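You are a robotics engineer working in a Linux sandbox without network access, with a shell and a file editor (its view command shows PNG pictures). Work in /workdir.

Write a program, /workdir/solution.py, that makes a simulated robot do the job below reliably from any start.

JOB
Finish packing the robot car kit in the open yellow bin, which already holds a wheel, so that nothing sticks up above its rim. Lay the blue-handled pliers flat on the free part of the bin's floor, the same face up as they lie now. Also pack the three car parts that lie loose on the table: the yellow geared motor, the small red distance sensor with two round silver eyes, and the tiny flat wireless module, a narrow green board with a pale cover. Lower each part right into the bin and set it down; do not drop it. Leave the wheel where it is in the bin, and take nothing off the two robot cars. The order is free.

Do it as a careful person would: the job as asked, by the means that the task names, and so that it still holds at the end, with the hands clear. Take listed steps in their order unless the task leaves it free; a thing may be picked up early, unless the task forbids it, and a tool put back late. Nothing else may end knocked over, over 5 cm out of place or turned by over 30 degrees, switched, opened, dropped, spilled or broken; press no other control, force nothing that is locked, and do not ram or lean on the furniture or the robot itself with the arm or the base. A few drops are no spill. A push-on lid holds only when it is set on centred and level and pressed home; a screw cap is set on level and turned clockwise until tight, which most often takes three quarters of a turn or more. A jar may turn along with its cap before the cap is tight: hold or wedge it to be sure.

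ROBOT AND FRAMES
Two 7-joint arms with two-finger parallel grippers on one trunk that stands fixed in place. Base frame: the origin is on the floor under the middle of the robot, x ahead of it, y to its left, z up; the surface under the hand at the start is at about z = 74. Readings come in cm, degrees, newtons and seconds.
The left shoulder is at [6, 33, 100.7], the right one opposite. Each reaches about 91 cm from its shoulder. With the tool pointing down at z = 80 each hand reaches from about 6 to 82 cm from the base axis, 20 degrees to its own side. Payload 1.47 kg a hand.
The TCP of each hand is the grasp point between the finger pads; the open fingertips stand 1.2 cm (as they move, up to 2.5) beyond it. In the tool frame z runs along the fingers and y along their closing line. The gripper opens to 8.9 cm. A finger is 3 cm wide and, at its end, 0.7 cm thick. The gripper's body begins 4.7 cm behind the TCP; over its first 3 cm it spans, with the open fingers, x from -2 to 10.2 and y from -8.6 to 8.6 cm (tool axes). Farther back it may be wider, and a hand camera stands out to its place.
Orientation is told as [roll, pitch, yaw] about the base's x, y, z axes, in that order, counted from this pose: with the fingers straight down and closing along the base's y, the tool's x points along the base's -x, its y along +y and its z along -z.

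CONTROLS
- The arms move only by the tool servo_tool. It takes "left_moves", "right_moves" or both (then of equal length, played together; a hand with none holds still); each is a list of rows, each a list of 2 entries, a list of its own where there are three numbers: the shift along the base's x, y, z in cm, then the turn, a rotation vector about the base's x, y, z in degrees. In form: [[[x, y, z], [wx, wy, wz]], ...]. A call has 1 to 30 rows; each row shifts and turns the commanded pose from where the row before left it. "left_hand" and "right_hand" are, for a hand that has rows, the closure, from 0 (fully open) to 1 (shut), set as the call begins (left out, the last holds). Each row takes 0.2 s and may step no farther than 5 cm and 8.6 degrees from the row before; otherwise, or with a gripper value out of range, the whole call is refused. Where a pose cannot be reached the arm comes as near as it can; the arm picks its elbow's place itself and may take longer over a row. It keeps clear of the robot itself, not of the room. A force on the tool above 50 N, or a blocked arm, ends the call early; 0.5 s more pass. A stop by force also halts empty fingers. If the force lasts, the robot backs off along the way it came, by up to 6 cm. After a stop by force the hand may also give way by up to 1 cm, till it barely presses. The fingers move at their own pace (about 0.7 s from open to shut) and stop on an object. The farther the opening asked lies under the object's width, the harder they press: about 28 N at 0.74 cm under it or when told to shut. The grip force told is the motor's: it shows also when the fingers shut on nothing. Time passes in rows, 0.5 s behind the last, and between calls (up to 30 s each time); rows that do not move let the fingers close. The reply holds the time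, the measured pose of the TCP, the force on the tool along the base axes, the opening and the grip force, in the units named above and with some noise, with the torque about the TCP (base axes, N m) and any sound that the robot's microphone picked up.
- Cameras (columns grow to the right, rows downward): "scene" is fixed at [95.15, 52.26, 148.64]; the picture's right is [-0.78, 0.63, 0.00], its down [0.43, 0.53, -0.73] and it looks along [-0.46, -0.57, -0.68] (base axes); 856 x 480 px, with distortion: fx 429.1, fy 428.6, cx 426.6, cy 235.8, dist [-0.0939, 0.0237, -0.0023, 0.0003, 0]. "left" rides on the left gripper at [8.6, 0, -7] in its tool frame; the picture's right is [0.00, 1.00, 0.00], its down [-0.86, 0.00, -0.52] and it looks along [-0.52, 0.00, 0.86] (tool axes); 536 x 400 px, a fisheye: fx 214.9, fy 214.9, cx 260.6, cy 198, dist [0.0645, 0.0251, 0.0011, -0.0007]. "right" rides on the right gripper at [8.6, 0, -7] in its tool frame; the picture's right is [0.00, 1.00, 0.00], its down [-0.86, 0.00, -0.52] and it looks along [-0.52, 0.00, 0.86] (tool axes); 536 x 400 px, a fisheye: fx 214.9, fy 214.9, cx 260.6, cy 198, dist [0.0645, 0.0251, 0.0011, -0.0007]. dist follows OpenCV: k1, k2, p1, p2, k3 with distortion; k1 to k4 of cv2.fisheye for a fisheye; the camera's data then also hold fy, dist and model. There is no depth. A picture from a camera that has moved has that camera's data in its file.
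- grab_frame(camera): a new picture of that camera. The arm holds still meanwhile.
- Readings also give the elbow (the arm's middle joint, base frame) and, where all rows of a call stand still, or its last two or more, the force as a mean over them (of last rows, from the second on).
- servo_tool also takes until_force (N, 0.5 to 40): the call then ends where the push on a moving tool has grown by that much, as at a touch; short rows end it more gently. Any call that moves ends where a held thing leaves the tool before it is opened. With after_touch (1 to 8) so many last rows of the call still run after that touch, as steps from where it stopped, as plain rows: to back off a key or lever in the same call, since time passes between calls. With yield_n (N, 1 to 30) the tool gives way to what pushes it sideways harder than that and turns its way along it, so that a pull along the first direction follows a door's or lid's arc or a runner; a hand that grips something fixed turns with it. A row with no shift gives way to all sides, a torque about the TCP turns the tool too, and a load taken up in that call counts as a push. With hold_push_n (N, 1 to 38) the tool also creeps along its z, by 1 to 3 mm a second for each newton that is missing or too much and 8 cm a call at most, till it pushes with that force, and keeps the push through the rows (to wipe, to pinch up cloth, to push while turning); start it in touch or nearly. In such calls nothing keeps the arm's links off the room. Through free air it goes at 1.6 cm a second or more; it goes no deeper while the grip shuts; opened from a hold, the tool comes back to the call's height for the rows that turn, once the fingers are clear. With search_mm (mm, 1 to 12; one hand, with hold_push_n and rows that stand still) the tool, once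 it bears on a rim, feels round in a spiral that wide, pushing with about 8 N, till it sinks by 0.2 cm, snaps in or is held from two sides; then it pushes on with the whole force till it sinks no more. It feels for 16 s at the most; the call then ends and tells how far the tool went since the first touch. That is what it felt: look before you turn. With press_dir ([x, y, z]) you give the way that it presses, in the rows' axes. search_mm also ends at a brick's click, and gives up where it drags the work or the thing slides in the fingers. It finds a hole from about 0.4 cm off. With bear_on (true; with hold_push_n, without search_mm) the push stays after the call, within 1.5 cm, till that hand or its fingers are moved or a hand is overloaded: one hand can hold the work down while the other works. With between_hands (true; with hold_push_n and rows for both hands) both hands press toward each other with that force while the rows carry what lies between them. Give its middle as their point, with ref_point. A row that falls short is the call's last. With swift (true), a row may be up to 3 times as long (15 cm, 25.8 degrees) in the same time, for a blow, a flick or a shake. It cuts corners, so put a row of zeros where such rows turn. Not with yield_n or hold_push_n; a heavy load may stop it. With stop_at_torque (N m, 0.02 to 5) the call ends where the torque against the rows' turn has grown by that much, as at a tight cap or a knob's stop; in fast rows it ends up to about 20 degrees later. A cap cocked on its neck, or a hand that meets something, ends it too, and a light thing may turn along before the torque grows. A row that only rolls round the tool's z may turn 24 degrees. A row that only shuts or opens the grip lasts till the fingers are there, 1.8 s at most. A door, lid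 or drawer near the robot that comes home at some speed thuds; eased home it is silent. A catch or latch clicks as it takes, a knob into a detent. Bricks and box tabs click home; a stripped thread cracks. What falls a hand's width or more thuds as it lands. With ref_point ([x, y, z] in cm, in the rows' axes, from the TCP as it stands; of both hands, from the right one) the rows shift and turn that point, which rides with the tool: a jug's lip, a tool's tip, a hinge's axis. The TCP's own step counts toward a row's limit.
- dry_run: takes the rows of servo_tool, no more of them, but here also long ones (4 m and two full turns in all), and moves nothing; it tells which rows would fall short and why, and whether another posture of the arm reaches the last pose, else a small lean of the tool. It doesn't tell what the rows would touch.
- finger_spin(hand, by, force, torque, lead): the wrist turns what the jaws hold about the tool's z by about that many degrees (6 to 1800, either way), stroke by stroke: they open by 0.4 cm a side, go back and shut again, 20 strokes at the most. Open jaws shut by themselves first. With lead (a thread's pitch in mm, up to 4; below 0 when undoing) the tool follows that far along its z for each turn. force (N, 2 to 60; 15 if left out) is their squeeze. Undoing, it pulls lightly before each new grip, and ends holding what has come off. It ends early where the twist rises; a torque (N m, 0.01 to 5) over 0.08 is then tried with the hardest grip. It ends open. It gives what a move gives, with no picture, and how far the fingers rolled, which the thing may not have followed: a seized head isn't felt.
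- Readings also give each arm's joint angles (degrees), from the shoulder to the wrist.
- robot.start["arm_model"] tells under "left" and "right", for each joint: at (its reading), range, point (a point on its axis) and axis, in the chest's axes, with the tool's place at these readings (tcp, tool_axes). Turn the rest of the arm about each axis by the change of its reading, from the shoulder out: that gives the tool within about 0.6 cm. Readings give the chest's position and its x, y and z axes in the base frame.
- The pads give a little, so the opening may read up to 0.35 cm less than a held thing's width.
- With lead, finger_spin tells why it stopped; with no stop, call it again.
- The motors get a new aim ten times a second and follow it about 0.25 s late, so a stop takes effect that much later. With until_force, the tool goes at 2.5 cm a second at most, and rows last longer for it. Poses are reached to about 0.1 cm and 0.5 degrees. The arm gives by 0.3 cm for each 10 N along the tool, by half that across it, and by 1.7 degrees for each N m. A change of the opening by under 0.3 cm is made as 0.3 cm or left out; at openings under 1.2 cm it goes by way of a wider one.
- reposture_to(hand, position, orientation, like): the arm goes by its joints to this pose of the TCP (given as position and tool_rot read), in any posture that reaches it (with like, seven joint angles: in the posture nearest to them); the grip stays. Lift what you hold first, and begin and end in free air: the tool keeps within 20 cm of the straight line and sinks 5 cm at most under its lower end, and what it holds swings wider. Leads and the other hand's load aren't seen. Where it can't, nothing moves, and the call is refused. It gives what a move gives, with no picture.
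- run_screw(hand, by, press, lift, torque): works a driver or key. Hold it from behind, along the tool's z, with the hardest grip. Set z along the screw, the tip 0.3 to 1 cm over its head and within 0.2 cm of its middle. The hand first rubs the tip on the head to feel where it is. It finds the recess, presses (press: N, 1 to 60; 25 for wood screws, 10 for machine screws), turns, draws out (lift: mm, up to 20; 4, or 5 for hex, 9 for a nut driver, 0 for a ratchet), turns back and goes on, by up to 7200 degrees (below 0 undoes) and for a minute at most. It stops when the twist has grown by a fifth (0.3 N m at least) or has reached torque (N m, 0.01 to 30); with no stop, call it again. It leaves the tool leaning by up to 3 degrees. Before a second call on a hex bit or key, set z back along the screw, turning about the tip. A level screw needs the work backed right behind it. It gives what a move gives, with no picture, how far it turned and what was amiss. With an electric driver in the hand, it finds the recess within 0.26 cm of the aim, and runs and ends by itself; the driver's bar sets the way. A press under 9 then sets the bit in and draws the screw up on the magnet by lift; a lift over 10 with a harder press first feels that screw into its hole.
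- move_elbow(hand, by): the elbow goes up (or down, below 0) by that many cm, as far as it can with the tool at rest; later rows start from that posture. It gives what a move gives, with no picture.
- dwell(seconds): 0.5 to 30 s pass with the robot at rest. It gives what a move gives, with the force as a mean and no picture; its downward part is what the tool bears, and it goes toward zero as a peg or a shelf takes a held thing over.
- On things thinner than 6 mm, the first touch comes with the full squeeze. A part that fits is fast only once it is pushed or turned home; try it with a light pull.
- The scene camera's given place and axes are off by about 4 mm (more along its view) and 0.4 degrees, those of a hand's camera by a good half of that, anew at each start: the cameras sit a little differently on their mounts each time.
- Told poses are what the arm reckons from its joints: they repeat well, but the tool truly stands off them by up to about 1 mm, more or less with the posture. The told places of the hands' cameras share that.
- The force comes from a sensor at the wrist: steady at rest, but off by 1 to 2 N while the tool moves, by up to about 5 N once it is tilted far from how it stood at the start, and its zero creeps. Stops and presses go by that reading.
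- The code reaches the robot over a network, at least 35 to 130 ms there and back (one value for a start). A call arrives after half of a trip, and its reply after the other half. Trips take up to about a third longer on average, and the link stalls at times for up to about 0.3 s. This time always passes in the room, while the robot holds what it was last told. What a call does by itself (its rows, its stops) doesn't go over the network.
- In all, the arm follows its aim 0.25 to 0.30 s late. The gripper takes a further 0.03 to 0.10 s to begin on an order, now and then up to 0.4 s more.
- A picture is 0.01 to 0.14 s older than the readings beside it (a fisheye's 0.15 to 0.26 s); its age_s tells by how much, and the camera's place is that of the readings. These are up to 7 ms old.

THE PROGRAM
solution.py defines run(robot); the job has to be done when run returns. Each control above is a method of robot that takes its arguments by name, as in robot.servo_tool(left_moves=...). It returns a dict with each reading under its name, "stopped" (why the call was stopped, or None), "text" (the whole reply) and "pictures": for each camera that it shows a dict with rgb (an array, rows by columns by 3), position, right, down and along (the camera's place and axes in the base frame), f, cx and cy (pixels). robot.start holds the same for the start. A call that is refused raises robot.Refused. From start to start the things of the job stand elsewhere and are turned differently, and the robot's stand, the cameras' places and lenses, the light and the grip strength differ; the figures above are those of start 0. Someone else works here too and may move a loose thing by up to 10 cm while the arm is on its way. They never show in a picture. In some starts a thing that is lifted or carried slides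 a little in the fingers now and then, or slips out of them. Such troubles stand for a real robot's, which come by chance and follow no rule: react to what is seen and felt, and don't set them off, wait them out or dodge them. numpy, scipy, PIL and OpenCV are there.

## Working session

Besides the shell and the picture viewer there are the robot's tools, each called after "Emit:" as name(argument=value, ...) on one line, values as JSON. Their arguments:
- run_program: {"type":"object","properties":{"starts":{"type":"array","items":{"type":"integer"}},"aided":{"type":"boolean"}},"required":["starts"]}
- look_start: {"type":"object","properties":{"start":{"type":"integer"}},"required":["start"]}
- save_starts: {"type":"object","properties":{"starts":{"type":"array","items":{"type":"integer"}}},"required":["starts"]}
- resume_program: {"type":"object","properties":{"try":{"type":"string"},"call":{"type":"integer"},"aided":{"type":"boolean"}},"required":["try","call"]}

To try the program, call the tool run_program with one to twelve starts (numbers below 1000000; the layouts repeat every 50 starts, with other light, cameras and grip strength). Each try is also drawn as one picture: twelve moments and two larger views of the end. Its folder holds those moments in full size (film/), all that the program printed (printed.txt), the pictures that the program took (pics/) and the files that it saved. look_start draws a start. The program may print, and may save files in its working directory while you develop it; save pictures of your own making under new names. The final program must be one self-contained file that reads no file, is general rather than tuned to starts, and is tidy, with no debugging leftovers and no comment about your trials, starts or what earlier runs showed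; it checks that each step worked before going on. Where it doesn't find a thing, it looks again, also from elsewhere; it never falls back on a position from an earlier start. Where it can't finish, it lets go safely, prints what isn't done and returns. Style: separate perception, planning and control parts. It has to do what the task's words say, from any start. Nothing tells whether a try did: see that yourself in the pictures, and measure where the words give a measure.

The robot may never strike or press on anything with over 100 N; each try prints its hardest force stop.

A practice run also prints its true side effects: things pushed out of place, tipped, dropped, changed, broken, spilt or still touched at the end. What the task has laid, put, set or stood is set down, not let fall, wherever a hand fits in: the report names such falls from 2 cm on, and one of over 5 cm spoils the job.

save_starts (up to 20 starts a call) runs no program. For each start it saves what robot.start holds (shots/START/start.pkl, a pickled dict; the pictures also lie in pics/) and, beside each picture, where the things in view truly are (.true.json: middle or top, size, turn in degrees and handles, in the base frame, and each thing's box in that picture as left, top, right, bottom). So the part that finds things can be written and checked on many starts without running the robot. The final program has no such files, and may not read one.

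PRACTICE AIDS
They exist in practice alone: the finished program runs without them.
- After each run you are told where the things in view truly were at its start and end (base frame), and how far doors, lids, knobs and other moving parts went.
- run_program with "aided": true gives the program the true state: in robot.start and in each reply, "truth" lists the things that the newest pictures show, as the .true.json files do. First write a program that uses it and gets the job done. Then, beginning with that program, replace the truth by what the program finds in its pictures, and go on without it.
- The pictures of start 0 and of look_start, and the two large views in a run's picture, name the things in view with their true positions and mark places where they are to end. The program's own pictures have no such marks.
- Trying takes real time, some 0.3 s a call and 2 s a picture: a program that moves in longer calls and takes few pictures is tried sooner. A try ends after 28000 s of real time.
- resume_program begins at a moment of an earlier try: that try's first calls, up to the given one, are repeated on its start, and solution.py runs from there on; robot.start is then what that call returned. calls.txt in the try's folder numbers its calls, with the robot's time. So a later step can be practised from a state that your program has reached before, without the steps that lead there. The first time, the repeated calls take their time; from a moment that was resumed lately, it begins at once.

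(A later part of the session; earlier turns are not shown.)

```bash
cd /workdir && cat src/a_head.py src/b_geometry.py src/bb_things.py
```

```text
"""Pack the pliers, the geared motor, the distance sensor and the wireless module into the yellow bin.

The hands' cameras survey the table: they find the bin and the things, and map the room that is free. Each thing is
then looked at from close by, pinched, carried over the bin and lowered until it touches the floor. A part that lies
where no hand fits, such as under a car, is first raked into the open with the pliers.

Parts: geometry (hand, arm, things, bin), perception (camera pictures only), planning (viewpoints, grasps, set-downs,
paths, rake strokes) and control (moves and the job itself). Lengths are in cm, angles in degrees, forces in N.
"""
import contextlib
import functools
import heapq
import itertools
from dataclasses import dataclass, field, replace

import cv2
import numpy as np
from scipy import ndimage
from scipy.optimize import minimize
from scipy.spatial.transform import Rotation

# ======================================================================================================
# Geometry
# ======================================================================================================

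TABLE_Z = 74.0
FULL_OPENING = 8.9
ANY_ANGLE = 181.0
FINGERS_DOWN = np.diag([-1.0, 1.0, -1.0])
UP = np.array([0.0, 0.0, 1.0])


def turn(yaw=0.0, pitch=0.0, roll=0.0):
    return Rotation.from_euler("ZYX", [yaw, pitch, roll], degrees=True).as_matrix()


def tool_axes(yaw, tilt=0.0, lean=0.0):
    """Tool axes as columns. Tilt raises the camera's side, lean turns about the fingers' width."""
    return turn(yaw, tilt, lean) @ FINGERS_DOWN


def tool_angles(axes):
    """Yaw, tilt and lean of the tool."""
    return Rotation.from_matrix(axes @ FINGERS_DOWN).as_euler("ZYX", degrees=True)


def wrap(angle):
    return (angle + 180.0) % 360.0 - 180.0


def bearing(vector):
    return float(np.degrees(np.arctan2(vector[1], vector[0])))


def heading(angle):
    return turn(angle)[:, 0]


def steps(low, high, spacing):
    return np.linspace(low, high, int(np.ceil(abs(high - low) / spacing - 1e-6)) + 1)


def lattice(*axes):
    return np.stack(np.meshgrid(*axes, indexing="ij"), -1).reshape(-1, len(axes)).astype(float)


def segment(a, b, spacing):
    a, b = np.asarray(a, float), np.asarray(b, float)
    return np.linspace(a, b, len(steps(0, np.linalg.norm(b - a), spacing)))


def polyline(corners, spacing):
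    return np.vstack([segment(a, b, spacing) for a, b in zip(corners[:-1], corners[1:])])


def box_surface(x, y, z, spacing):
    points = lattice(*(steps(*span, spacing) for span in (x, y, z)))
    low, high = points.min(0), points.max(0)
    return points[(np.isclose(points, low) | np.isclose(points, high)).any(1)]


@dataclass
class Pose:
    """A place and axes (as columns) in the frame of whatever holds it."""
    position: np.ndarray
    axes: np.ndarray

    def apply(self, points):
        return np.asarray(points, float) @ self.axes.T + self.position

    def inverse(self):
        return Pose(-self.position @ self.axes, self.axes.T)

    def shifted(self, shift):
        return Pose(self.position + np.asarray(shift, float), self.axes)

    def __matmul__(self, other):
        return Pose(self.apply(other.position), self.axes @ other.axes)


def angle_between(first, second):
    return np.degrees(np.arccos(np.clip(((first * second).sum() - 1) / 2, -1, 1)))


def alike(a, b, distance=0.8, angle=25.0):
    return np.linalg.norm(a.position - b.position) < distance and angle_between(a.axes, b.axes) < angle


def flat_pose(x, y, yaw, z=TABLE_Z):
    return Pose(np.array([x, y, z], float), turn(yaw))


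def tip_reach(opening):
    """How far the fingertips stand beyond the TCP; the linkage pushes them out as they close."""
    return np.sqrt(5.5 ** 2 - (opening / 2 - 0.9) ** 2) - 3.0


def finger_parts(opening):
    """Point sets of the tips, shanks and links of both fingers, in the tool frame."""
    tip, inner = tip_reach(opening), opening / 2
    knuckle = np.array([0.0, 5.3 + 0.42 * opening, -3.6 - 0.25 * opening])
    link = polyline([[0, inner + 0.2, tip - 4], [0, inner + 1.5, tip - 3.3], knuckle,
                     [0, 5.0, knuckle[2] - 2.3]], 0.7)
    parts = [box_surface((-1.5, 1.5), (inner, inner + 0.7), (tip - 1.0, tip), 0.75),
             box_surface((-1.5, 1.5), (inner, inner + 1.0), (tip - 4.0, tip - 1.0), 1.0),
             np.vstack([link + [side, 0, 0] for side in (-0.6, 0.6)])]
    return parts + [part * [1, -1, 1] for part in parts]


def body_points():
    """Surface points of the gripper's body, its camera and the wrist flange, in the tool frame."""
    parts = [box_surface((-5.7, -3.3), (-1.6, 1.6), (-11.6, -8.0), 1.2),
             lattice(steps(-2, 3, 1.7), steps(-4, 4, 1.6), [-4.6]),
             segment([3.6, 0, -11.3], [8, 0, -8.4], 0.6)]
    for z in steps(-4.6, -15.1, 1.0):
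        share = (-4.6 - z) / 10.5
        back, front = -2 - 1.7 * share, 3 + 0.7 * share
        half, cut = 5.25 - 0.55 * share ** 2, 0.8 + 1.7 * share
        side = polyline([[back, 0, z], [back, half - cut, z], [back + cut, half, z], [front - cut, half, z],
                         [front, half - cut, z], [front, 0, z]], 1.3)
        parts += [side, side * [1, -1, 1]]
    for y in (-1.3, 0.0, 1.3):
        parts.append(polyline([[7.4, y, -7.5], [9.6, y, -6.3], [10.9, y, -8.3], [8.9, y, -9.5], [7.4, y, -7.5]], 1.0))
    circle = np.array([heading(angle) for angle in range(0, 360, 20)])
    parts += [circle * 4.6 + [0, 0, z] for z in steps(-16.5, -28.5, 1.5)]
    return np.unique(np.vstack(parts).round(2), axis=0)


BODY_POINTS = body_points()


@functools.lru_cache(maxsize=None)
def hand_points(opening):
    return np.vstack(finger_parts(opening) + [BODY_POINTS])


class Kinematics:
    """One arm's chain, built from the robot's own model."""

    def __init__(self, start, hand):
        model = start["arm_model"][hand]
        chest = Pose(np.array(start["chest position"]), np.array(start["chest axes"]).T)
        self.at = np.radians(model["at"])
        self.low, self.high = np.radians(model["range"]).T + [[0.06], [-0.06]]
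        self.high[3] = min(self.high[3], np.radians(170))
        self.points = chest.apply(model["point"])
        self.axes = np.array(model["axis"]) @ chest.axes.T
        self.axes /= np.linalg.norm(self.axes, axis=1, keepdims=True)
        self.tool = chest @ Pose(np.array(model["tcp"]),
                                 Rotation.from_matrix(np.array(model["tool_axes"]).T).as_matrix())
        self.shoulder = self.points[0]

    def forward(self, joints):
        """The tool's pose, and a point on and the direction of each joint's axis."""
        rotation, shift = np.eye(3), np.zeros(3)
        points, axes = np.zeros((7, 3)), np.zeros((7, 3))
        for i, step in enumerate(Rotation.from_rotvec(self.axes * (joints - self.at)[:, None]).as_matrix()):
            points[i], axes[i] = rotation @ self.points[i] + shift, rotation @ self.axes[i]
            rotation = rotation @ step
            shift = points[i] - rotation @ self.points[i]
        return Pose(shift, rotation) @ self.tool, points, axes

    def tracks(self, joints, poses):
        """Whether the arm can go through the poses without a jump of its joints or a straight wrist."""
        for pose in poses:
            last, joints = joints, self.solve(pose, joints)
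            if joints is None or np.abs(joints - last).max() > 0.7 or joints[5] < 0.1:
                return False
        return True

    def elbow_up(self, pose):
        """Rough joint angles for a pose, with the elbow up."""
        azimuth = bearing(pose.position - 28 * pose.axes[:, 2] - self.shoulder)
        joints = np.array([np.radians(azimuth) * self.axes[0, 2], 0.3, 0.0, 1.6, 0.0, 1.2, 0.0])
        tool, _, axes = self.forward(joints)
        joints[6] = np.radians(wrap(tool_angles(pose.axes)[0] - tool_angles(tool.axes)[0])) * np.sign(axes[6, 2])
        return joints

    def solve(self, pose, near=None):
        """Joint angles (radians) for the pose, elbow up or near the given ones; None where it is out of reach."""
        joints = self.elbow_up(pose) if near is None else near
        for _ in range(40):
            joints = np.clip(joints, self.low, self.high)
            tool, points, axes = self.forward(joints)
            error = np.r_[pose.position - tool.position,
                          20 * Rotation.from_matrix(pose.axes @ tool.axes.T).as_rotvec()]
            if np.linalg.norm(error) < 0.05:
                return joints
            jacobian = np.vstack([np.cross(axes, tool.position - points).T, 20 * axes.T])
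            jacobian[:, 2] = 0.0
            step = np.linalg.solve(jacobian.T @ jacobian + 0.5 * np.eye(7), jacobian.T @ error)
            joints = joints + step * min(1.0, 0.4 / np.abs(step).max())
        return None


@dataclass
class Block:
    colour: str
    pose: Pose
    half: np.ndarray

    def distance(self, points):
        """Signed distance of points from the block."""
        beyond = np.abs(self.pose.inverse().apply(points)) - self.half
        return np.linalg.norm(np.maximum(beyond, 0), axis=-1) + np.minimum(beyond.max(-1), 0)


def block(colour, x, y, z):
    spans = np.array([x, y, z], float)
    return Block(colour, Pose(spans.mean(1), np.eye(3)), np.ptp(spans, axis=1) / 2)


def bar(colour, a, b, width, height):
    """A block lying along the level line from a to b."""
    a, b = np.array(a, float), np.array(b, float)
    return Block(colour, Pose(np.r_[(a + b) / 2, 0.0], turn(bearing(b - a))),
                 np.array([np.linalg.norm(b - a), width, height]) / 2)


@dataclass
class Site:
    """A place to pinch a thing, in its own frame: the line to close along and the width met there.

    On one handle of the pliers, `free_side` points to the other handle. That side has to ride higher,
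    or the hinge swings open.
    """
    point: tuple
    across: tuple
    width: float
    cost: float = 0.0
    free_side: tuple = None


@dataclass
class Mark:
    """A patch of colour that gives a thing away: where its middle may lie on the thing, and the range of its area."""
    colour: str
    points: list
    area: tuple


@dataclass(eq=False)
class Kind:
    """A thing to pack: coloured blocks about its middle, with x along its length.

    It may rest at any of the `rolls` about its length. Its outline is sampled at the `grain`, and a match that
    scores `sure` or more is beyond doubt. The `slot` is the place in the bin that leaves room for the others, with x
    counted toward the wheel's side; for the pliers it is how far their front half may reach that way.
    """
    name: str
    blocks: list
    mark: Mark
    sites: list
    rolls: tuple
    grain: float
    sure: float
    slot: tuple

    @functools.lru_cache(maxsize=None)
    def points(self, spacing=0.6):
        return np.vstack([part.pose.apply(box_surface(*np.c_[-part.half, part.half], spacing)) for part in self.blocks])

    def distance(self, points):
        return np.min([part.distance(points) for part in self.blocks], axis=0)

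    def resting(self, x, y, yaw, roll, floor=TABLE_Z):
        """Its pose when it lies on a level surface, rolled about its length."""
        axes = turn(yaw, 0, roll)
        return Pose(np.array([x, y, floor - (self.points(20.0) @ axes[2]).min()]), axes)


PLIERS = Kind(
    name="pliers",
    blocks=[part for side in (1, -1) for part in (
        bar("blue", (-8.5, 2.0 * side), (-2.6, 2.0 * side), 1.25, 1.3),
        bar("blue", (-2.6, 2.0 * side), (1.5, 1.4 * side), 1.3, 1.3),
        bar("metal", (1.5, 1.35 * side), (3.8, 0.5 * side), 0.8, 0.9))]
    + [block("metal", (3.5, 6.2), (-1.15, 1.15), (-0.8, 0.5)), block("metal", (6.2, 8.6), (-0.65, 0.65), (-0.4, 0.4))],
    mark=Mark("blue", [(-3.5, 1.9, 0), (-3.5, -1.9, 0), (-3.5, 0, 0)], (4.0, 45.0)),
    sites=[Site((along, out * side, 0), (splay * side, 1, 0), 1.44, cost, (0, -side, 0)) for side in (1, -1)
           for along, out, splay, cost in ((-2.0, 1.92, 0.1, 0.0), (-3.2, 1.92, 0.1, 0.4), (-5.5, 2.0, 0.0, 2.5))],
    rolls=(0,), grain=0.25, sure=0.77, slot=(-1.0, 0.0))
HINGE = np.array([5.0, 0.0, 0.0])
MOTOR = Kind(
    name="geared motor",
    blocks=[block("yellow", (-0.4, 3.15), (-0.92, 0.92), (-1.1, 1.1)),
            block("yellow", (-1.55, -0.4), (-0.9, 0.9), (-0.9, 0.9)),
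            block("pale", (-2.6, -1.55), (-0.75, 0.75), (-0.9, 0.9)),
            block("dark", (-3.1, -2.6), (-0.75, 0.75), (-0.85, 0.85))],
    mark=Mark("yellow", [(0.8, 0, 0)], (4.0, 22.0)),
    sites=[Site((along, 0, 0), (0, 1, 0), 1.83, cost) for along, cost in ((0.5, 0.0), (1.8, 0.5), (-0.6, 0.6))]
    + [Site((0, 0, 0), (1, 0, 0), 6.35, 1.5)],
    rolls=(0,), grain=0.15, sure=0.58, slot=(3.3, -0.3))
SENSOR = Kind(
    name="distance sensor",
    blocks=[block("red", (-2.25, 2.25), (0.45, 0.65), (-1.05, 1.05))]
    + [block("metal", (middle - 0.72, middle + 0.72), (-0.8, 0.45), (-0.7, 0.7)) for middle in (-1.0, 1.0)],
    mark=Mark("red", [(0, 0.55, 0)], (0.3, 14.0)),
    sites=[Site((0, 0, 0), (0, 1, 0), 1.6), Site((0, 0, 0), (0, 0, 1), 2.1), Site((0, 0.2, 0), (1, 0, 0), 4.5, 0.5)],
    rolls=(17, 90, -90), grain=0.12, sure=0.74, slot=(3.8, -4.2))
MODULE = Kind(
    name="wireless module",
    blocks=[block("dark", (-1.9, -0.8), (-0.78, 0.78), (-0.25, 0.0)),
            block("white", (-0.8, 1.1), (-0.8, 0.8), (-0.25, 0.2)),
            block("green", (1.1, 1.87), (-0.78, 0.78), (-0.25, -0.05))],
    mark=Mark("green", [(1.5, 0, 0)], (0.2, 3.5)),
    sites=[Site((along, 0, 0), (0, 1, 0), 1.6, cost) for along, cost in ((0.0, 0.0), (-1.15, 0.6), (1.15, 0.6))]
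    + [Site((0, 0, 0), (1, 0, 0), 3.8, 0.8)],
    rolls=(0,), grain=0.12, sure=0.59, slot=(3.8, -8.2))
KINDS = (MODULE, PLIERS, MOTOR, SENSOR)

# The bin, in a frame on the table under its middle; its low front faces -y.
RIM_HEIGHT = 12.3
FLOOR_HEIGHT = 0.4
BIN_FACES = {"side": (1, 0, 0, 7.8), "back": (0, 1, 0, 12.2), "front": (0, -1, 0, 12.2),
             "top": (0, 0, 1, 0), "foot": (0, 0, -1, 0)}
HALF_OUTLINE = [
    ((7.47, -11.74, 12.3), (7.47, 11.65, 12.3), "side", "top"),
    ((0, 11.65, 12.3), (7.47, 11.65, 12.3), "back", "top"),
    ((7.11, -11.01, 0), (7.11, 11.14, 0), "side", "foot"),
    ((0, 11.14, 0), (7.11, 11.14, 0), "back", "foot"),
    ((0, -11.01, 0), (7.11, -11.01, 0), "front", "foot"),
    ((7.11, 11.14, 0), (7.47, 11.65, 12.3), "side", "back"),
    ((7.11, -11.01, 0), (7.47, -11.74, 12.3), "side", "front"),
    ((0, -11.75, 6.36), (6.5, -11.75, 6.36), "front", "top"),
    ((6.5, -11.75, 6.36), (6.5, -11.74, 12.3), "front", "top")]
BIN_EDGES = np.array([np.multiply(edge[:2], [side, 1, 1]) for side in (1, -1) for edge in HALF_OUTLINE])
BIN_EDGE_FACES = np.array([[np.multiply(BIN_FACES[face], [side, 1, 1, 1]) for face in edge[2:]]
                           for side in (1, -1) for edge in HALF_OUTLINE])
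BIN_WALLS = [block("yellow", *spans) for spans in (
    ((6.85, 7.5), (-11.7, 11.7), (-1, 12.5)), ((-7.5, -6.85), (-11.7, 11.7), (-1, 12.5)),
    ((-7, 7), (11.0, 11.7), (-1, 12.5)), ((-7, 7), (9.3, 11.1), (9.5, 11.3)), ((-7, 7), (-11.7, -10.9), (-1, 6.8)),
    ((6.3, 7.2), (-11.7, -11.0), (-1, 12.5)), ((-7.2, -6.3), (-11.7, -11.0), (-1, 12.5)))]
WHEEL_RADIUS = 3.3
WHEEL_HEIGHT = 2.9
```

```bash
cd /workdir && cat src/h_control.py
```

```text
# ======================================================================================================
# Control
# ======================================================================================================

class Setback(Exception):
    """A step did not work out and has to be tried afresh."""


class DeadEnd(Setback):
    """A setback that trying again will not mend."""


class Link:
    """The robot and its newest readings."""

    def __init__(self, robot):
        self.robot = robot
        self.readings = robot.start

    def call(self, control, **arguments):
        try:
            self.readings = getattr(self.robot, control)(**arguments)
        except self.robot.Refused as refusal:
            raise Setback(f"{control} was refused: {refusal}") from refusal
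        return self.readings["stopped"]


class Arm:
    """One arm with its gripper, its camera and what it holds."""
    STILL = [[0.0, 0.0, 0.0], [0.0, 0.0, 0.0]]
    CREEP = 0.08

    def __init__(self, link, name):
        self.link, self.name = link, name
        self.kinematics = Kinematics(link.robot.start, name)
        self.first_picture = (link.robot.start["pictures"][name], self.pose, self.opening)
        self.camera = Camera(*self.first_picture[:2])
        self.side = np.sign(self.kinematics.shoulder[1])
        self.load = None

    def reading(self, key):
        return np.array(self.link.readings[f"{self.name}_{key}"], float)

    @property
    def pose(self):
        return Pose(self.reading("position"), tool_axes(*self.reading("tool_rot")[::-1]))

    @property
    def joints(self):
        return np.radians(self.reading("joint angles"))

    @property
    def opening(self):
        return float(np.clip(self.reading("grip_width"), 0.0, FULL_OPENING))

    @property
    def points(self):
        return self.load.points if self.load else hand_points(round(self.opening, 1))

    def call(self, control, **arguments):
        """Use a control and make sure that the load is still there afterwards."""
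        stopped = self.link.call(control, **arguments)
        if self.load and stopped:
            self.link.call("dwell", seconds=0.8)
        if self.load and self.opening < 0.25:
            self.load = None
            raise Setback("it slipped out of the fingers")
        return stopped

    def servo(self, rows, **options):
        for first in range(0, len(rows), 30):
            stopped = self.call("servo_tool", **{f"{self.name}_moves": rows[first:first + 30]}, **options)
            if stopped:
                return stopped
        return None

    def follow(self, poses, **options):
        """Go through closely spaced poses; tells why the move was cut short, if it was."""
        rows = [[(b.position - a.position).tolist(),
                 Rotation.from_matrix(b.axes @ a.axes.T).as_rotvec(degrees=True).tolist()]
                for a, b in zip([self.pose] + poses, poses)]
        return self.servo(rows, **options)

    def travel(self, poses, **options):
        """Go through closely spaced poses and check that the tool got to the last."""
        stopped = self.follow(poses, **options)
        if not stopped and not alike(self.pose, poses[-1], 0.25, 1.2) and alike(self.pose, poses[-1], 3.0, 15.0):
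            stopped = self.follow(blend(self.pose, poses[-1], 1.0), **options)
        if stopped or not alike(self.pose, poses[-1], 0.5, 2.5):
            raise Setback(stopped or "the tool did not get to its pose")

    def move(self, pose, spacing=3.5, **options):
        self.travel(blend(self.pose, pose, spacing), **options)

    def swing(self, pose):
        """Go to a pose high above the table by the joints, ending with the elbow up."""
        joints = self.kinematics.solve(pose)
        if joints is None:
            raise Setback("a pose is out of reach")
        stopped = self.call("reposture_to", hand=self.name, position=pose.position.tolist(),
                            orientation=tool_angles(pose.axes)[::-1].tolist(), like=np.degrees(joints).tolist())
        if stopped:
            raise Setback(stopped)

    def set_opening(self, opening):
        self.servo([self.STILL] * 2, **{f"{self.name}_hand": float(np.clip(1 - opening / FULL_OPENING, 0, 1))})

    def release(self, play):
        """Open the fingers by a little and return where that leaves the thing."""
        sighting, self.load = self.load.sighting(self.pose), None
        self.set_opening(self.opening + play)
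        return sighting

    def feel_down(self, depth, force):
        """Creep down until something is touched; tells whether it was."""
        rows = [[[0.0, 0.0, -self.CREEP], [0.0, 0.0, 0.0]]] * int(np.ceil(depth / self.CREEP))
        return self.servo(rows, until_force=force) is not None

    def picture(self):
        self.call("dwell", seconds=0.5)
        return self.link.robot.grab_frame(camera=self.name)["pictures"][self.name], self.pose, self.opening

    def look(self):
        return View(self.camera, *self.picture())

    def parking(self):
        return Pose(np.array([28.0, 45.0 * self.side, SAFE_Z + 10]), tool_axes(120 * self.side))


class Team:
    """Both arms. One at a time works over the table while the other waits at the side."""

    def __init__(self, robot):
        self.link = Link(robot)
        self.arms = {name: Arm(self.link, name) for name in ("left", "right")}
        self.active = None
        self.scene = None

    def rise(self, arm):
        """Take the hand up to where it can swing freely."""
        if lowest(arm.pose, arm.points) < SAFE_Z - 0.6:
            top = self.scene and way_up(arm.kinematics, self.scene.obstacle_field(), arm.pose, arm.points, SAFE_Z)
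            arm.move(top or at_height(arm.pose, arm.points, SAFE_Z))

    def park(self, arm):
        if not alike(arm.pose, arm.parking(), 2.0):
            self.rise(arm)
            arm.swing(arm.parking())

    def withdraw(self):
        for arm in self.arms.values():
            try:
                self.park(arm)
            except Setback as setback:
                print(f"The {arm.name} hand did not get clear: {setback}")

    def bring(self, arm, pose, opening):
        """Bring an empty hand to a pose high above the table."""
        for other in self.arms.values():
            if other is not arm:
                self.park(other)
        self.active = arm
        self.rise(arm)
        if abs(arm.opening - opening) > 0.3:
            arm.set_opening(opening)
        arm.swing(pose)

    def picture_from(self, arm, place, tilts):
        """A picture with the camera high above the table, or None where the arm cannot get there."""
        pose = viewpoint(arm.kinematics, arm.camera.mount, np.r_[place[:2], TABLE_Z], tilts)
        if pose is None:
            return None
        try:
            self.bring(arm, pose, FULL_OPENING)
        except Setback:
            return None
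        return arm.picture()

    def low_picture_from(self, arm, place):
        """A slanting picture from low over the table, or None where there is no room for that."""
        poses = low_viewpoint(arm.kinematics, arm.camera.mount, self.scene.obstacle_field(), np.r_[place[:2], TABLE_Z])
        if poses is None:
            return None
        try:
            self.bring(arm, poses[0], NARROW_OPENING)
            arm.move(poses[1])
        except Setback:
            return None
        return arm.picture()

    def nearest_arm(self, place):
        return min(self.arms.values(),
                   key=lambda arm: np.linalg.norm(place - arm.kinematics.shoulder) - 8 * (arm is self.active))


class Scout:
    """Takes the pictures and keeps the scene up to date."""
    SEEN = 0.48
    SEEN_IN_BIN = 0.42

    def __init__(self, team):
        self.team = team
        self.matchers = {kind: Matcher(kind) for kind in KINDS}
        self.bin_matchers = {kind: BinMatcher(kind) for kind in KINDS}
        self.scene = None

    def sweep(self, arm, shift=0.0):
        """Pictures of this arm's half of the table."""
        for x, y in ((42, 37), (63, 37), (84, 37), (84, 12), (63, 12), (42, 12)):
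            picture = self.team.picture_from(arm, [x, (y + shift) * arm.side], (15, 0, 31) if x < 50 else (31, 40))
            if picture is not None:
                yield picture

    def first_views(self, arm):
        """Views of this arm's half of the table, whose pictures also serve to calibrate its camera."""
        pictures = [arm.first_picture, *self.sweep(arm)]
        arm.camera.calibrate([picture for picture, _, _ in pictures])
        return [View(arm.camera, *picture) for picture in pictures]

    def survey(self):
        """Find the bin and the things, and map the free room."""
        arms = self.team.arms.values()
        views = [view for arm in arms for view in self.first_views(arm)]
        bin_pose = find_bin(views)
        for shift in (-8.0, 8.0):
            if bin_pose is None:
                views = [view for arm in arms for view in self.look_over(arm, shift)]
                bin_pose = find_bin(views)
        if bin_pose is None:
            raise DeadEnd("the bin is not to be seen")
        self.scene = self.team.scene = Scene(bin_pose, find_wheel(views, bin_pose))
        for kind in KINDS:
            self.note(self.sightings(kind, views), kind.sure)
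        for view in views:
            self.map(view)

    def sightings(self, kind, views, expected=None, in_shade=False):
        """Where on the table the views may show a thing, best first; in the bin, if it is expected there."""
        in_bin = expected and self.scene.in_bin(expected.position)
        matcher = (self.bin_matchers if in_bin else self.matchers)[kind]

        def allowed(place):
            if in_bin:
                return self.scene.on_bin_floor(place)
            return not self.scene.in_bin(place) and (not expected or np.linalg.norm(place - expected.position) < 16)

        if expected:
            x, y, yaw = *expected.position[:2], bearing(expected.axes[:, 0])
            return matcher.search(views, allowed, [kind.resting(x, y, yaw, roll, matcher.LEVEL) for roll in kind.rolls])
        hints = ShadeMatcher().hints(views, allowed) if in_shade and kind is MODULE else []
        return matcher.search(views, allowed, hints)

    def note(self, sightings, least):
        """Enter the best of the sightings in the scene if it scores high enough; tells whether it did."""
        if not sightings or sightings[0].score < least:
            return False
        self.scene.loose[sightings[0].kind] = sightings[0]
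        return True

    def recognise(self, kind, views, expected):
        """Enter a thing if the views show it about where it is expected or, beyond doubt, a little way off."""
        def near(sighting):
            return alike(sighting.pose, expected, 3.0, ANY_ANGLE)

        found = [sighting for sighting in self.sightings(kind, views, expected)
                 if near(sighting) or sighting.score >= kind.sure]
        found.sort(key=lambda sighting: -sighting.score - 0.1 * near(sighting) - 0.06 * alike(sighting.pose, expected))
        return self.note(found, self.SEEN)

    def map(self, view):
        in_sight = [sighting for kind, sighting in self.scene.loose.items()
                    if self.matchers[kind].scores(view, [sighting.pose])[0][0] > 0.4]
        self.scene.clutter.carve(view, in_sight, self.scene.bin_pose)

    def look_over(self, arm, shift=0.0):
        return (View(arm.camera, *picture) for picture in self.sweep(arm, shift))

    def look_into_bin(self):
        """Views from above the bin, one at a time."""
        for offset in ((0, -4), (0, 4), (0, -11), (6, -2)):
            picture = self.team.picture_from(self.team.active, self.scene.bin_pose.apply([*offset, 0]), (31, 15, 0))
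            if picture is not None:
                yield View(self.team.active.camera, *picture)

    def look_around(self, place):
        """Views from above and about a place, one at a time."""
        arm = self.team.nearest_arm(place)
        axes = turn(bearing(place - arm.kinematics.shoulder))
        for offset in ((0, 0), (6, 9), (6, -9), (-10, 8), (-10, -8), (12, 0)):
            picture = self.team.picture_from(arm, place + axes @ [*offset, 0], (31, 45, 15, 0))
            if picture is not None:
                view = View(arm.camera, *picture)
                self.map(view)
                yield view

    def look_low(self, places):
        """Views from low over those of the places where there is room, one at a time."""
        for place in places:
            arm = self.team.nearest_arm(place)
            picture = self.team.low_picture_from(arm, place)
            if picture is not None:
                view = View(arm.camera, *picture)
                self.map(view)
                yield view

    def look_closely(self, place):
        """Low views of a place from the sides that face the robot."""
        axes = turn(bearing(place - self.team.nearest_arm(place).kinematics.shoulder))
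        offsets = ((-15, 0), (-11, 8), (-11, -8), (-9, 0), (-5, 5), (-5, -5))
        return self.look_low(place + axes @ [*offset, 0] for offset in offsets)

    def look_under(self):
        """Low views of the edges of the tall clutter, which may hide something."""
        places = lattice(steps(40, -40, 10), steps(50, 80, 10), [TABLE_Z])[:, [1, 0, 2]]
        return self.look_low(places[self.scene.clutter.distances(self.scene.bin_pose)(places + [14, 0, 8]) < 1.0])

    def locate(self, kind):
        """Look for a thing until sure of it: where it was last, all over the table, under the clutter's edges,
        and at last closely at each of the likeliest places."""
        last = self.scene.loose.get(kind)
        if last and last.score:
            return
        views = list(itertools.islice(self.look_around(last.pose.position), 3)) if last else []
        if views and self.recognise(kind, views, last.pose):
            return
        for arm in sorted(self.team.arms.values(), key=lambda arm: arm is not self.team.active):
            views += self.look_over(arm)
            if self.note(self.sightings(kind, views), kind.sure):
                return
        views += self.look_under()
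        likely = []
        for sighting in self.sightings(kind, views, in_shade=True):
            if self.note([sighting], kind.sure):
                return
            if len(likely) < 3 and all(np.linalg.norm(sighting.pose.position - place) > 5 for place in likely):
                likely.append(sighting.pose.position)
        for place in likely:
            views += itertools.islice(self.look_closely(place), 4)
        if not self.note(self.sightings(kind, views, in_shade=True), 0.95 * kind.sure):
            raise DeadEnd("it is not to be seen")

    def watch(self, place):
        """A function that tells how far the clutter about a place has been pushed since the start."""
        robot = self.team.link.robot
        watch = Watch(robot.start["pictures"]["scene"], self.scene, place)
< truncated lines 348-360 >
...ew, carried = self.look_at_load(arm)
        found = self.matchers[carried.kind].refine([view], carried.pose)
        if found.score > self.SEEN:
            arm.load = replace(arm.load, held=arm.pose.inverse() @ found.pose)

    def measure_over_bin(self, arm):
        """Measure the bin afresh from just above it, and the held thing too if it has clearly slid."""
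        view, carried = self.look_at_load(arm)
        bin_pose = refit_bin(view, self.scene.bin_pose, carried)
        if bin_pose is None:
            raise Setback("the bin is not where it was")
        self.scene.bin_pose = bin_pose
        found = self.bin_matchers[carried.kind].refine([view], carried.pose)
        slide = found.pose.position - carried.pose.position
        if found.score > 0.65 and np.linalg.norm(slide) > 0.9:
            arm.load = replace(arm.load, held=arm.pose.inverse() @ carried.pose.shifted(slide))

    def see_in_bin(self, kind, views):
        """Enter where in the bin the views show a thing; tells whether they do."""
        scene = self.scene
        expected = scene.bin_pose @ scene.packed[kind] if kind in scene.packed else scene.bin_pose
        found = self.sightings(kind, views, expected)
        if not found or found[0].score < self.SEEN_IN_BIN:
            return False
        scene.packed[kind] = scene.bin_pose.inverse() @ found[0].pose
        return True

    def confirm(self, kind):
        """Look into the bin for a thing that has left the hand, and note what has to be taken up again."""
        scene, views = self.scene, []
        scene.loose.pop(kind, None)
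        for view in self.look_into_bin():
            views.append(view)
            if self.see_in_bin(kind, views):
                for other in [other for other in scene.packed if other is not kind]:
                    self.see_in_bin(other, views)
                if kind is PLIERS and not scene.lies_clear(kind):
                    scene.loose[kind] = Sighting(kind, scene.bin_pose @ scene.packed[kind], 1.0)
                return
        if kind in scene.packed:
            if self.note(self.sightings(kind, list(self.look_over(self.team.active))), kind.sure):
                del scene.packed[kind]
            else:
                print(f"{kind.name}: it was set down in the bin, but is not to be seen there")


class Packer:
    """Handles one thing at a time: picks it up, carries it and sets it down."""
    TRIES = 6
    HARMLESS_PUSH = 1.3

    def __init__(self, team, scout):
        self.team, self.scout, self.scene = team, scout, scout.scene
        self.shunned = {kind: [] for kind in KINDS}
        self.strokes = []

    @property
    def chains(self):
        return {name: arm.kinematics for name, arm in self.team.arms.items()}

    def plan(self, kind):
        """Plan a pick, looking at the thing's surroundings from more sides while they seem tight; None if they are."""
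        self.scout.locate(kind)
        place = self.scene.loose[kind].pose.position
        from_above, from_low = self.scout.look_around(place), self.scout.look_closely(place)
        for views, bearable in ((from_above, 1.2), (from_above, 1.2), (from_low, 4.0), (from_low, 4.0), ((), np.inf)):
            plan = plan_pick(self.scene, self.scene.loose[kind], self.chains, self.team.active.name, self.shunned[kind])
            if plan is not None and plan.strain + (plan.target is None) * REGRASP_COST <= bearable:
                return plan
            list(itertools.islice(views, 3))
        return None

    def close_in(self, arm, plan):
        """Bring the hand to the stand-off and return the thing's pose as seen from there."""
        grasp, kind = plan.grasp, plan.grasp.kind
        expected = self.scene.loose[kind].pose
        self.team.bring(arm, plan.entry, grasp.opening)
        arm.move(grasp.approach(expected)[0])
        view = arm.look()
        self.scene.guess(kind, expected)
        seen = self.scout.recognise(kind, [view], expected)
        if not seen or not alike(self.scene.loose[kind].pose, expected, 1.5, 15.0):
            raise Setback("it does not lie as it did")
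        self.scout.map(view)
        thing = self.scene.loose[kind].pose
        if grasp_room(grasp, thing, self.scene.obstacle_field(kind)) < 0.1:
            raise Setback("the hand has no room there")
        return thing

    def pinch(self, arm, grasp, thing):
        """Go down until the fingertips touch the surface, then close on the thing and lift it a little."""
        approach, tool = grasp.approach(thing), grasp.tool_pose(thing)
        try:
            arm.move(approach[0])
            arm.move(approach[-1], 0.5, until_force=5.0)
            touched = arm.feel_down(LAST_DESCENT + 1.0, 2.5)
            if not touched or arm.pose.position[2] > tool.position[2] + 0.3:
                raise Setback("the fingertips did not meet the surface where it should be")
            growth = (tip_reach(grasp.site.width) - tip_reach(grasp.opening)) * -tool.axes[2, 2]
            arm.servo([[[0.0, 0.0, 0.1 + max(growth, 0.0)], [0.0, 0.0, 0.0]]])
            arm.set_opening(0.0)
            if abs(arm.opening - grasp.site.width) > 0.55:
                raise Setback(f"the fingers closed to {arm.opening:.1f} cm")
        except Setback:
            self.scene.guess(grasp.kind, thing)
            arm.set_opening(max(grasp.opening, arm.opening + RELEASE_PLAY))
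            arm.travel(through([arm.pose, arm.pose.shifted(UP * LAST_DESCENT), approach[0]], 1.0))
            raise
        load = grasp.load(thing)
        held = arm.pose.inverse() @ tool @ load.held
        arm.load = replace(load, held=held.shifted([0, -held.apply(grasp.site.point)[1], 0]), width=arm.opening)
        del self.scene.loose[grasp.kind]
        self.scene.packed.pop(grasp.kind, None)
        raised = arm.pose.shifted(UP * 0.4)
        arm.travel(through([arm.pose, raised, lift_off(self.scene.obstacle_field(), arm.load, raised)], 1.0))

    def carry(self, arm, goal):
        poses = plan_carry(self.scene, arm.kinematics, arm.load, arm.pose, arm.joints, goal)
        if poses is not None:
            arm.travel(poses)
            return
        top = way_up(arm.kinematics, self.scene.obstacle_field(), goal, arm.points, SAFE_Z)
        if top is None:
            raise Setback("there is no clear way to carry it")
        self.team.rise(arm)
        arm.swing(top)
        if arm.load.site.free_side:
            arm.travel(through([arm.pose, arm.load.cradled(top), top]))
        arm.move(goal, 3.0)

    def lower(self, arm, pose, depth):
        """Lower the load until it bears on something. If that is not near the pose, take it up again."""
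        start = arm.pose
        touched = (arm.follow(blend(start, pose.shifted(UP * 1.2), 0.5), until_force=5.0)
                   or arm.feel_down(1.2 + depth, 3.0))
        if touched and arm.pose.position[2] < pose.position[2] + 1.3:
            return True
        arm.move(start, 2.0)
        return False

    def stow(self, arm, plan):
        """Carry the load into the bin, set it down and take the hand out."""
        self.carry(arm, over_bin(self.scene.bin_pose @ plan.target, arm.points))
        shunned = []
        for _ in range(3):
            self.scout.measure_over_bin(arm)
            target = plan_set_down(self.scene, arm.kinematics, arm.load, arm.pose, plan.level, shunned)
            if target is None:
                break
            pose = self.scene.bin_pose @ target
            if not alike(arm.pose, over_bin(pose, arm.points), 3.0, 20.0):
                self.carry(arm, over_bin(pose, arm.points))
            arm.move(over_bin(pose, arm.points))
            if self.lower(arm, pose, plan.level + 0.8):
                sighting = arm.release(RELEASE_PLAY)
                self.scene.packed[sighting.kind] = self.scene.bin_pose.inverse() @ sighting.pose
                arm.move(over_bin(arm.pose, arm.points), 1.0)
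                return
            shunned.append(target)
        raise Setback("it could not be set down in the bin")

    def put_on_table(self, arm, tool, next_grasp=None):
        """Set the load down at an open place near the given tool pose, where it can be taken anew."""
        pose = open_place(self.scene, arm.kinematics, arm.load, tool, next_grasp)
        if pose is None:
            raise Setback("there is no open place for it")
        self.carry(arm, pose.shifted(UP * 4.0))
        if not self.lower(arm, pose, 1.2):
            raise Setback("it did not come to rest on the table")
        sighting = arm.release(2.0)
        self.scene.guess(sighting.kind, sighting.pose)
        arm.move(arm.pose.shifted(UP * 0.5 - arm.pose.axes[:, 2] * STAND_OFF), 2.0)

    def let_go(self, arm, tool):
        """Get rid of the load without letting it fall: on the open table, turned as it lay or as it is held now,
        else on whatever is below."""
        turned = turn(tool_angles(arm.pose.axes)[0] - tool_angles(tool.axes)[0]) @ tool.axes
        for near in (tool, Pose(arm.pose.position, turned)):
            if arm.load:
                with contextlib.suppress(Setback):
                    self.put_on_table(arm, near)
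        if arm.load:
            start = arm.pose
            arm.follow(blend(start, at_height(start, arm.points, TABLE_Z - 1.0), 0.3), until_force=3.0)
            arm.release(RELEASE_PLAY)
            arm.move(start, 2.0)

    def go_gently(self, arm, poses, place):
        """Go through poses in short steps, and back again if the clutter about the place starts to move along."""
        pushed = self.scout.watch(place)
        limit = max(self.HARMLESS_PUSH, pushed() + 0.4)
        way = [arm.pose] + through([arm.pose] + poses, 0.35)
        for index in range(1, len(way), 2):
            try:
                arm.travel(way[index:index + 2], until_force=6.0)
                if pushed() > limit:
                    raise Setback("they push the clutter along")
            except Setback:
                arm.travel(through([arm.pose] + way[index - 1::-1], 0.4))
                raise

    def rake(self, arm, stroke):
        """Make a stroke with the held pliers. They give a little in the fingers as their jaws meet the table."""
        self.carry(arm, stroke.tool_poses(arm.load)[0].shifted(UP * 2.5))
        self.scout.measure_load(arm)
        tools = stroke.tool_poses(arm.load)
        start = tools[0]
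        arm.move(start.shifted(UP * 1.5))
        arm.follow(blend(arm.pose, start.shifted(-0.6 * UP), 0.15), until_force=4.0)
        lift = UP * (arm.pose.position[2] + 0.12 - start.position[2])
        self.strokes.append(stroke)
        self.scene.guess(stroke.thing.kind, stroke.thing.pose)
        try:
            self.go_gently(arm, [tool.shifted(lift) for tool in tools], stroke.thing.pose.position)
            self.scene.guess(stroke.thing.kind, stroke.track[-1])
        finally:
            arm.move(arm.pose.shifted(UP * 2.0))

    def handle(self, plan, use):
        """Pick a thing up and use it; tells whether that worked. If it is still held then, it goes on the table."""
        arm, kind = self.team.arms[plan.hand], plan.grasp.kind
        before, worked = self.scene.loose[kind], True
        try:
            self.pinch(arm, plan.grasp, self.close_in(arm, plan))
            use(arm)
        except Setback as setback:
            print(f"{kind.name}: {setback}")
            worked = False
            if alike(self.scene.loose.get(kind, before).pose, before.pose, 1.5, 15.0):
                self.shunned[kind].append(plan.grasp)
        if arm.load:
            self.let_go(arm, plan.grasp.tool_pose(before.pose))
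        if kind in self.scene.packed or kind not in self.scene.loose:
            self.scout.confirm(kind)
        return worked

    def take(self, plan):
        """One go at a thing, which ends in the bin or at a better place on the table."""
        self.handle(plan, lambda arm: plan.target and self.stow(arm, plan))

    def pack_neighbours(self, kind):
        """Pack the parts that lie near a thing, as far as the hand has room at them."""
        place = self.scene.loose[kind].pose.position
        for other, sighting in list(self.scene.loose.items()):
            if other not in (kind, PLIERS) and np.linalg.norm(sighting.pose.position - place) < 25:
                plan = self.plan(other)
                if plan is not None:
                    self.take(plan)

    def lay_ready(self, grasp, course):
        """Lay the pliers, shut, along a course at a place where the hand has room for a grasp."""
        plan = self.plan(PLIERS)
        if plan is not None:
            pliers = Pose(self.scene.loose[PLIERS].pose.position, turn(course))
            self.handle(plan, lambda arm: self.put_on_table(arm, pliers @ arm.load.held.inverse(), grasp))

    def make_room(self, kind):
        """A plan to pick a thing up. While the hand has no room at it, it is raked out with the pliers."""
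        for _ in range(self.TRIES):
            plan = self.plan(kind)
            if plan is not None:
                return plan
            pushed = self.scout.watch(self.scene.loose[kind].pose.position)
            if kind is PLIERS or PLIERS in self.scene.packed or pushed() > self.HARMLESS_PUSH + 1.0:
                break
            self.pack_neighbours(kind)
            self.scout.locate(PLIERS)
            sighting = self.scene.loose[kind]
            pick, stroke = plan_rake(self.scene, sighting, self.chains, self.shunned[PLIERS], self.strokes)
            if pick is None:
                break
            if pick.entry is None or not self.handle(pick, functools.partial(self.rake, stroke=stroke)):
                self.lay_ready(pick.grasp, stroke.course)
        raise DeadEnd("there is no room for the hand at it")

    def pack(self, kind):
        self.take(self.make_room(kind))
        return self.scene.done(kind)

    def persist(self, step, kind):
        """Repeat a step until it tells that it is done, or the thing is packed."""
        for _ in range(self.TRIES):
            try:
                if self.scene.done(kind) or step(kind):
                    return
            except Setback as setback:
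                print(f"{kind.name}: {setback}")
                if isinstance(setback, DeadEnd):
                    return

    def pack_all(self):
        """The pliers may be needed as a rake, so the parts that go in after them are checked for room first."""
        for kind in KINDS[KINDS.index(PLIERS) + 1:]:
            self.persist(self.make_room, kind)
        for kind in KINDS:
            self.persist(self.pack, kind)


def run(robot):
    team = Team(robot)
    scout = Scout(team)
    try:
        scout.survey()
        Packer(team, scout).pack_all()
    except Setback as setback:
        print(f"Stopped: {setback}")
    team.withdraw()
    left = [kind.name for kind in KINDS if not (scout.scene and scout.scene.done(kind))]
    print("Not done: " + ", ".join(left) if left else "Everything is packed.")
```

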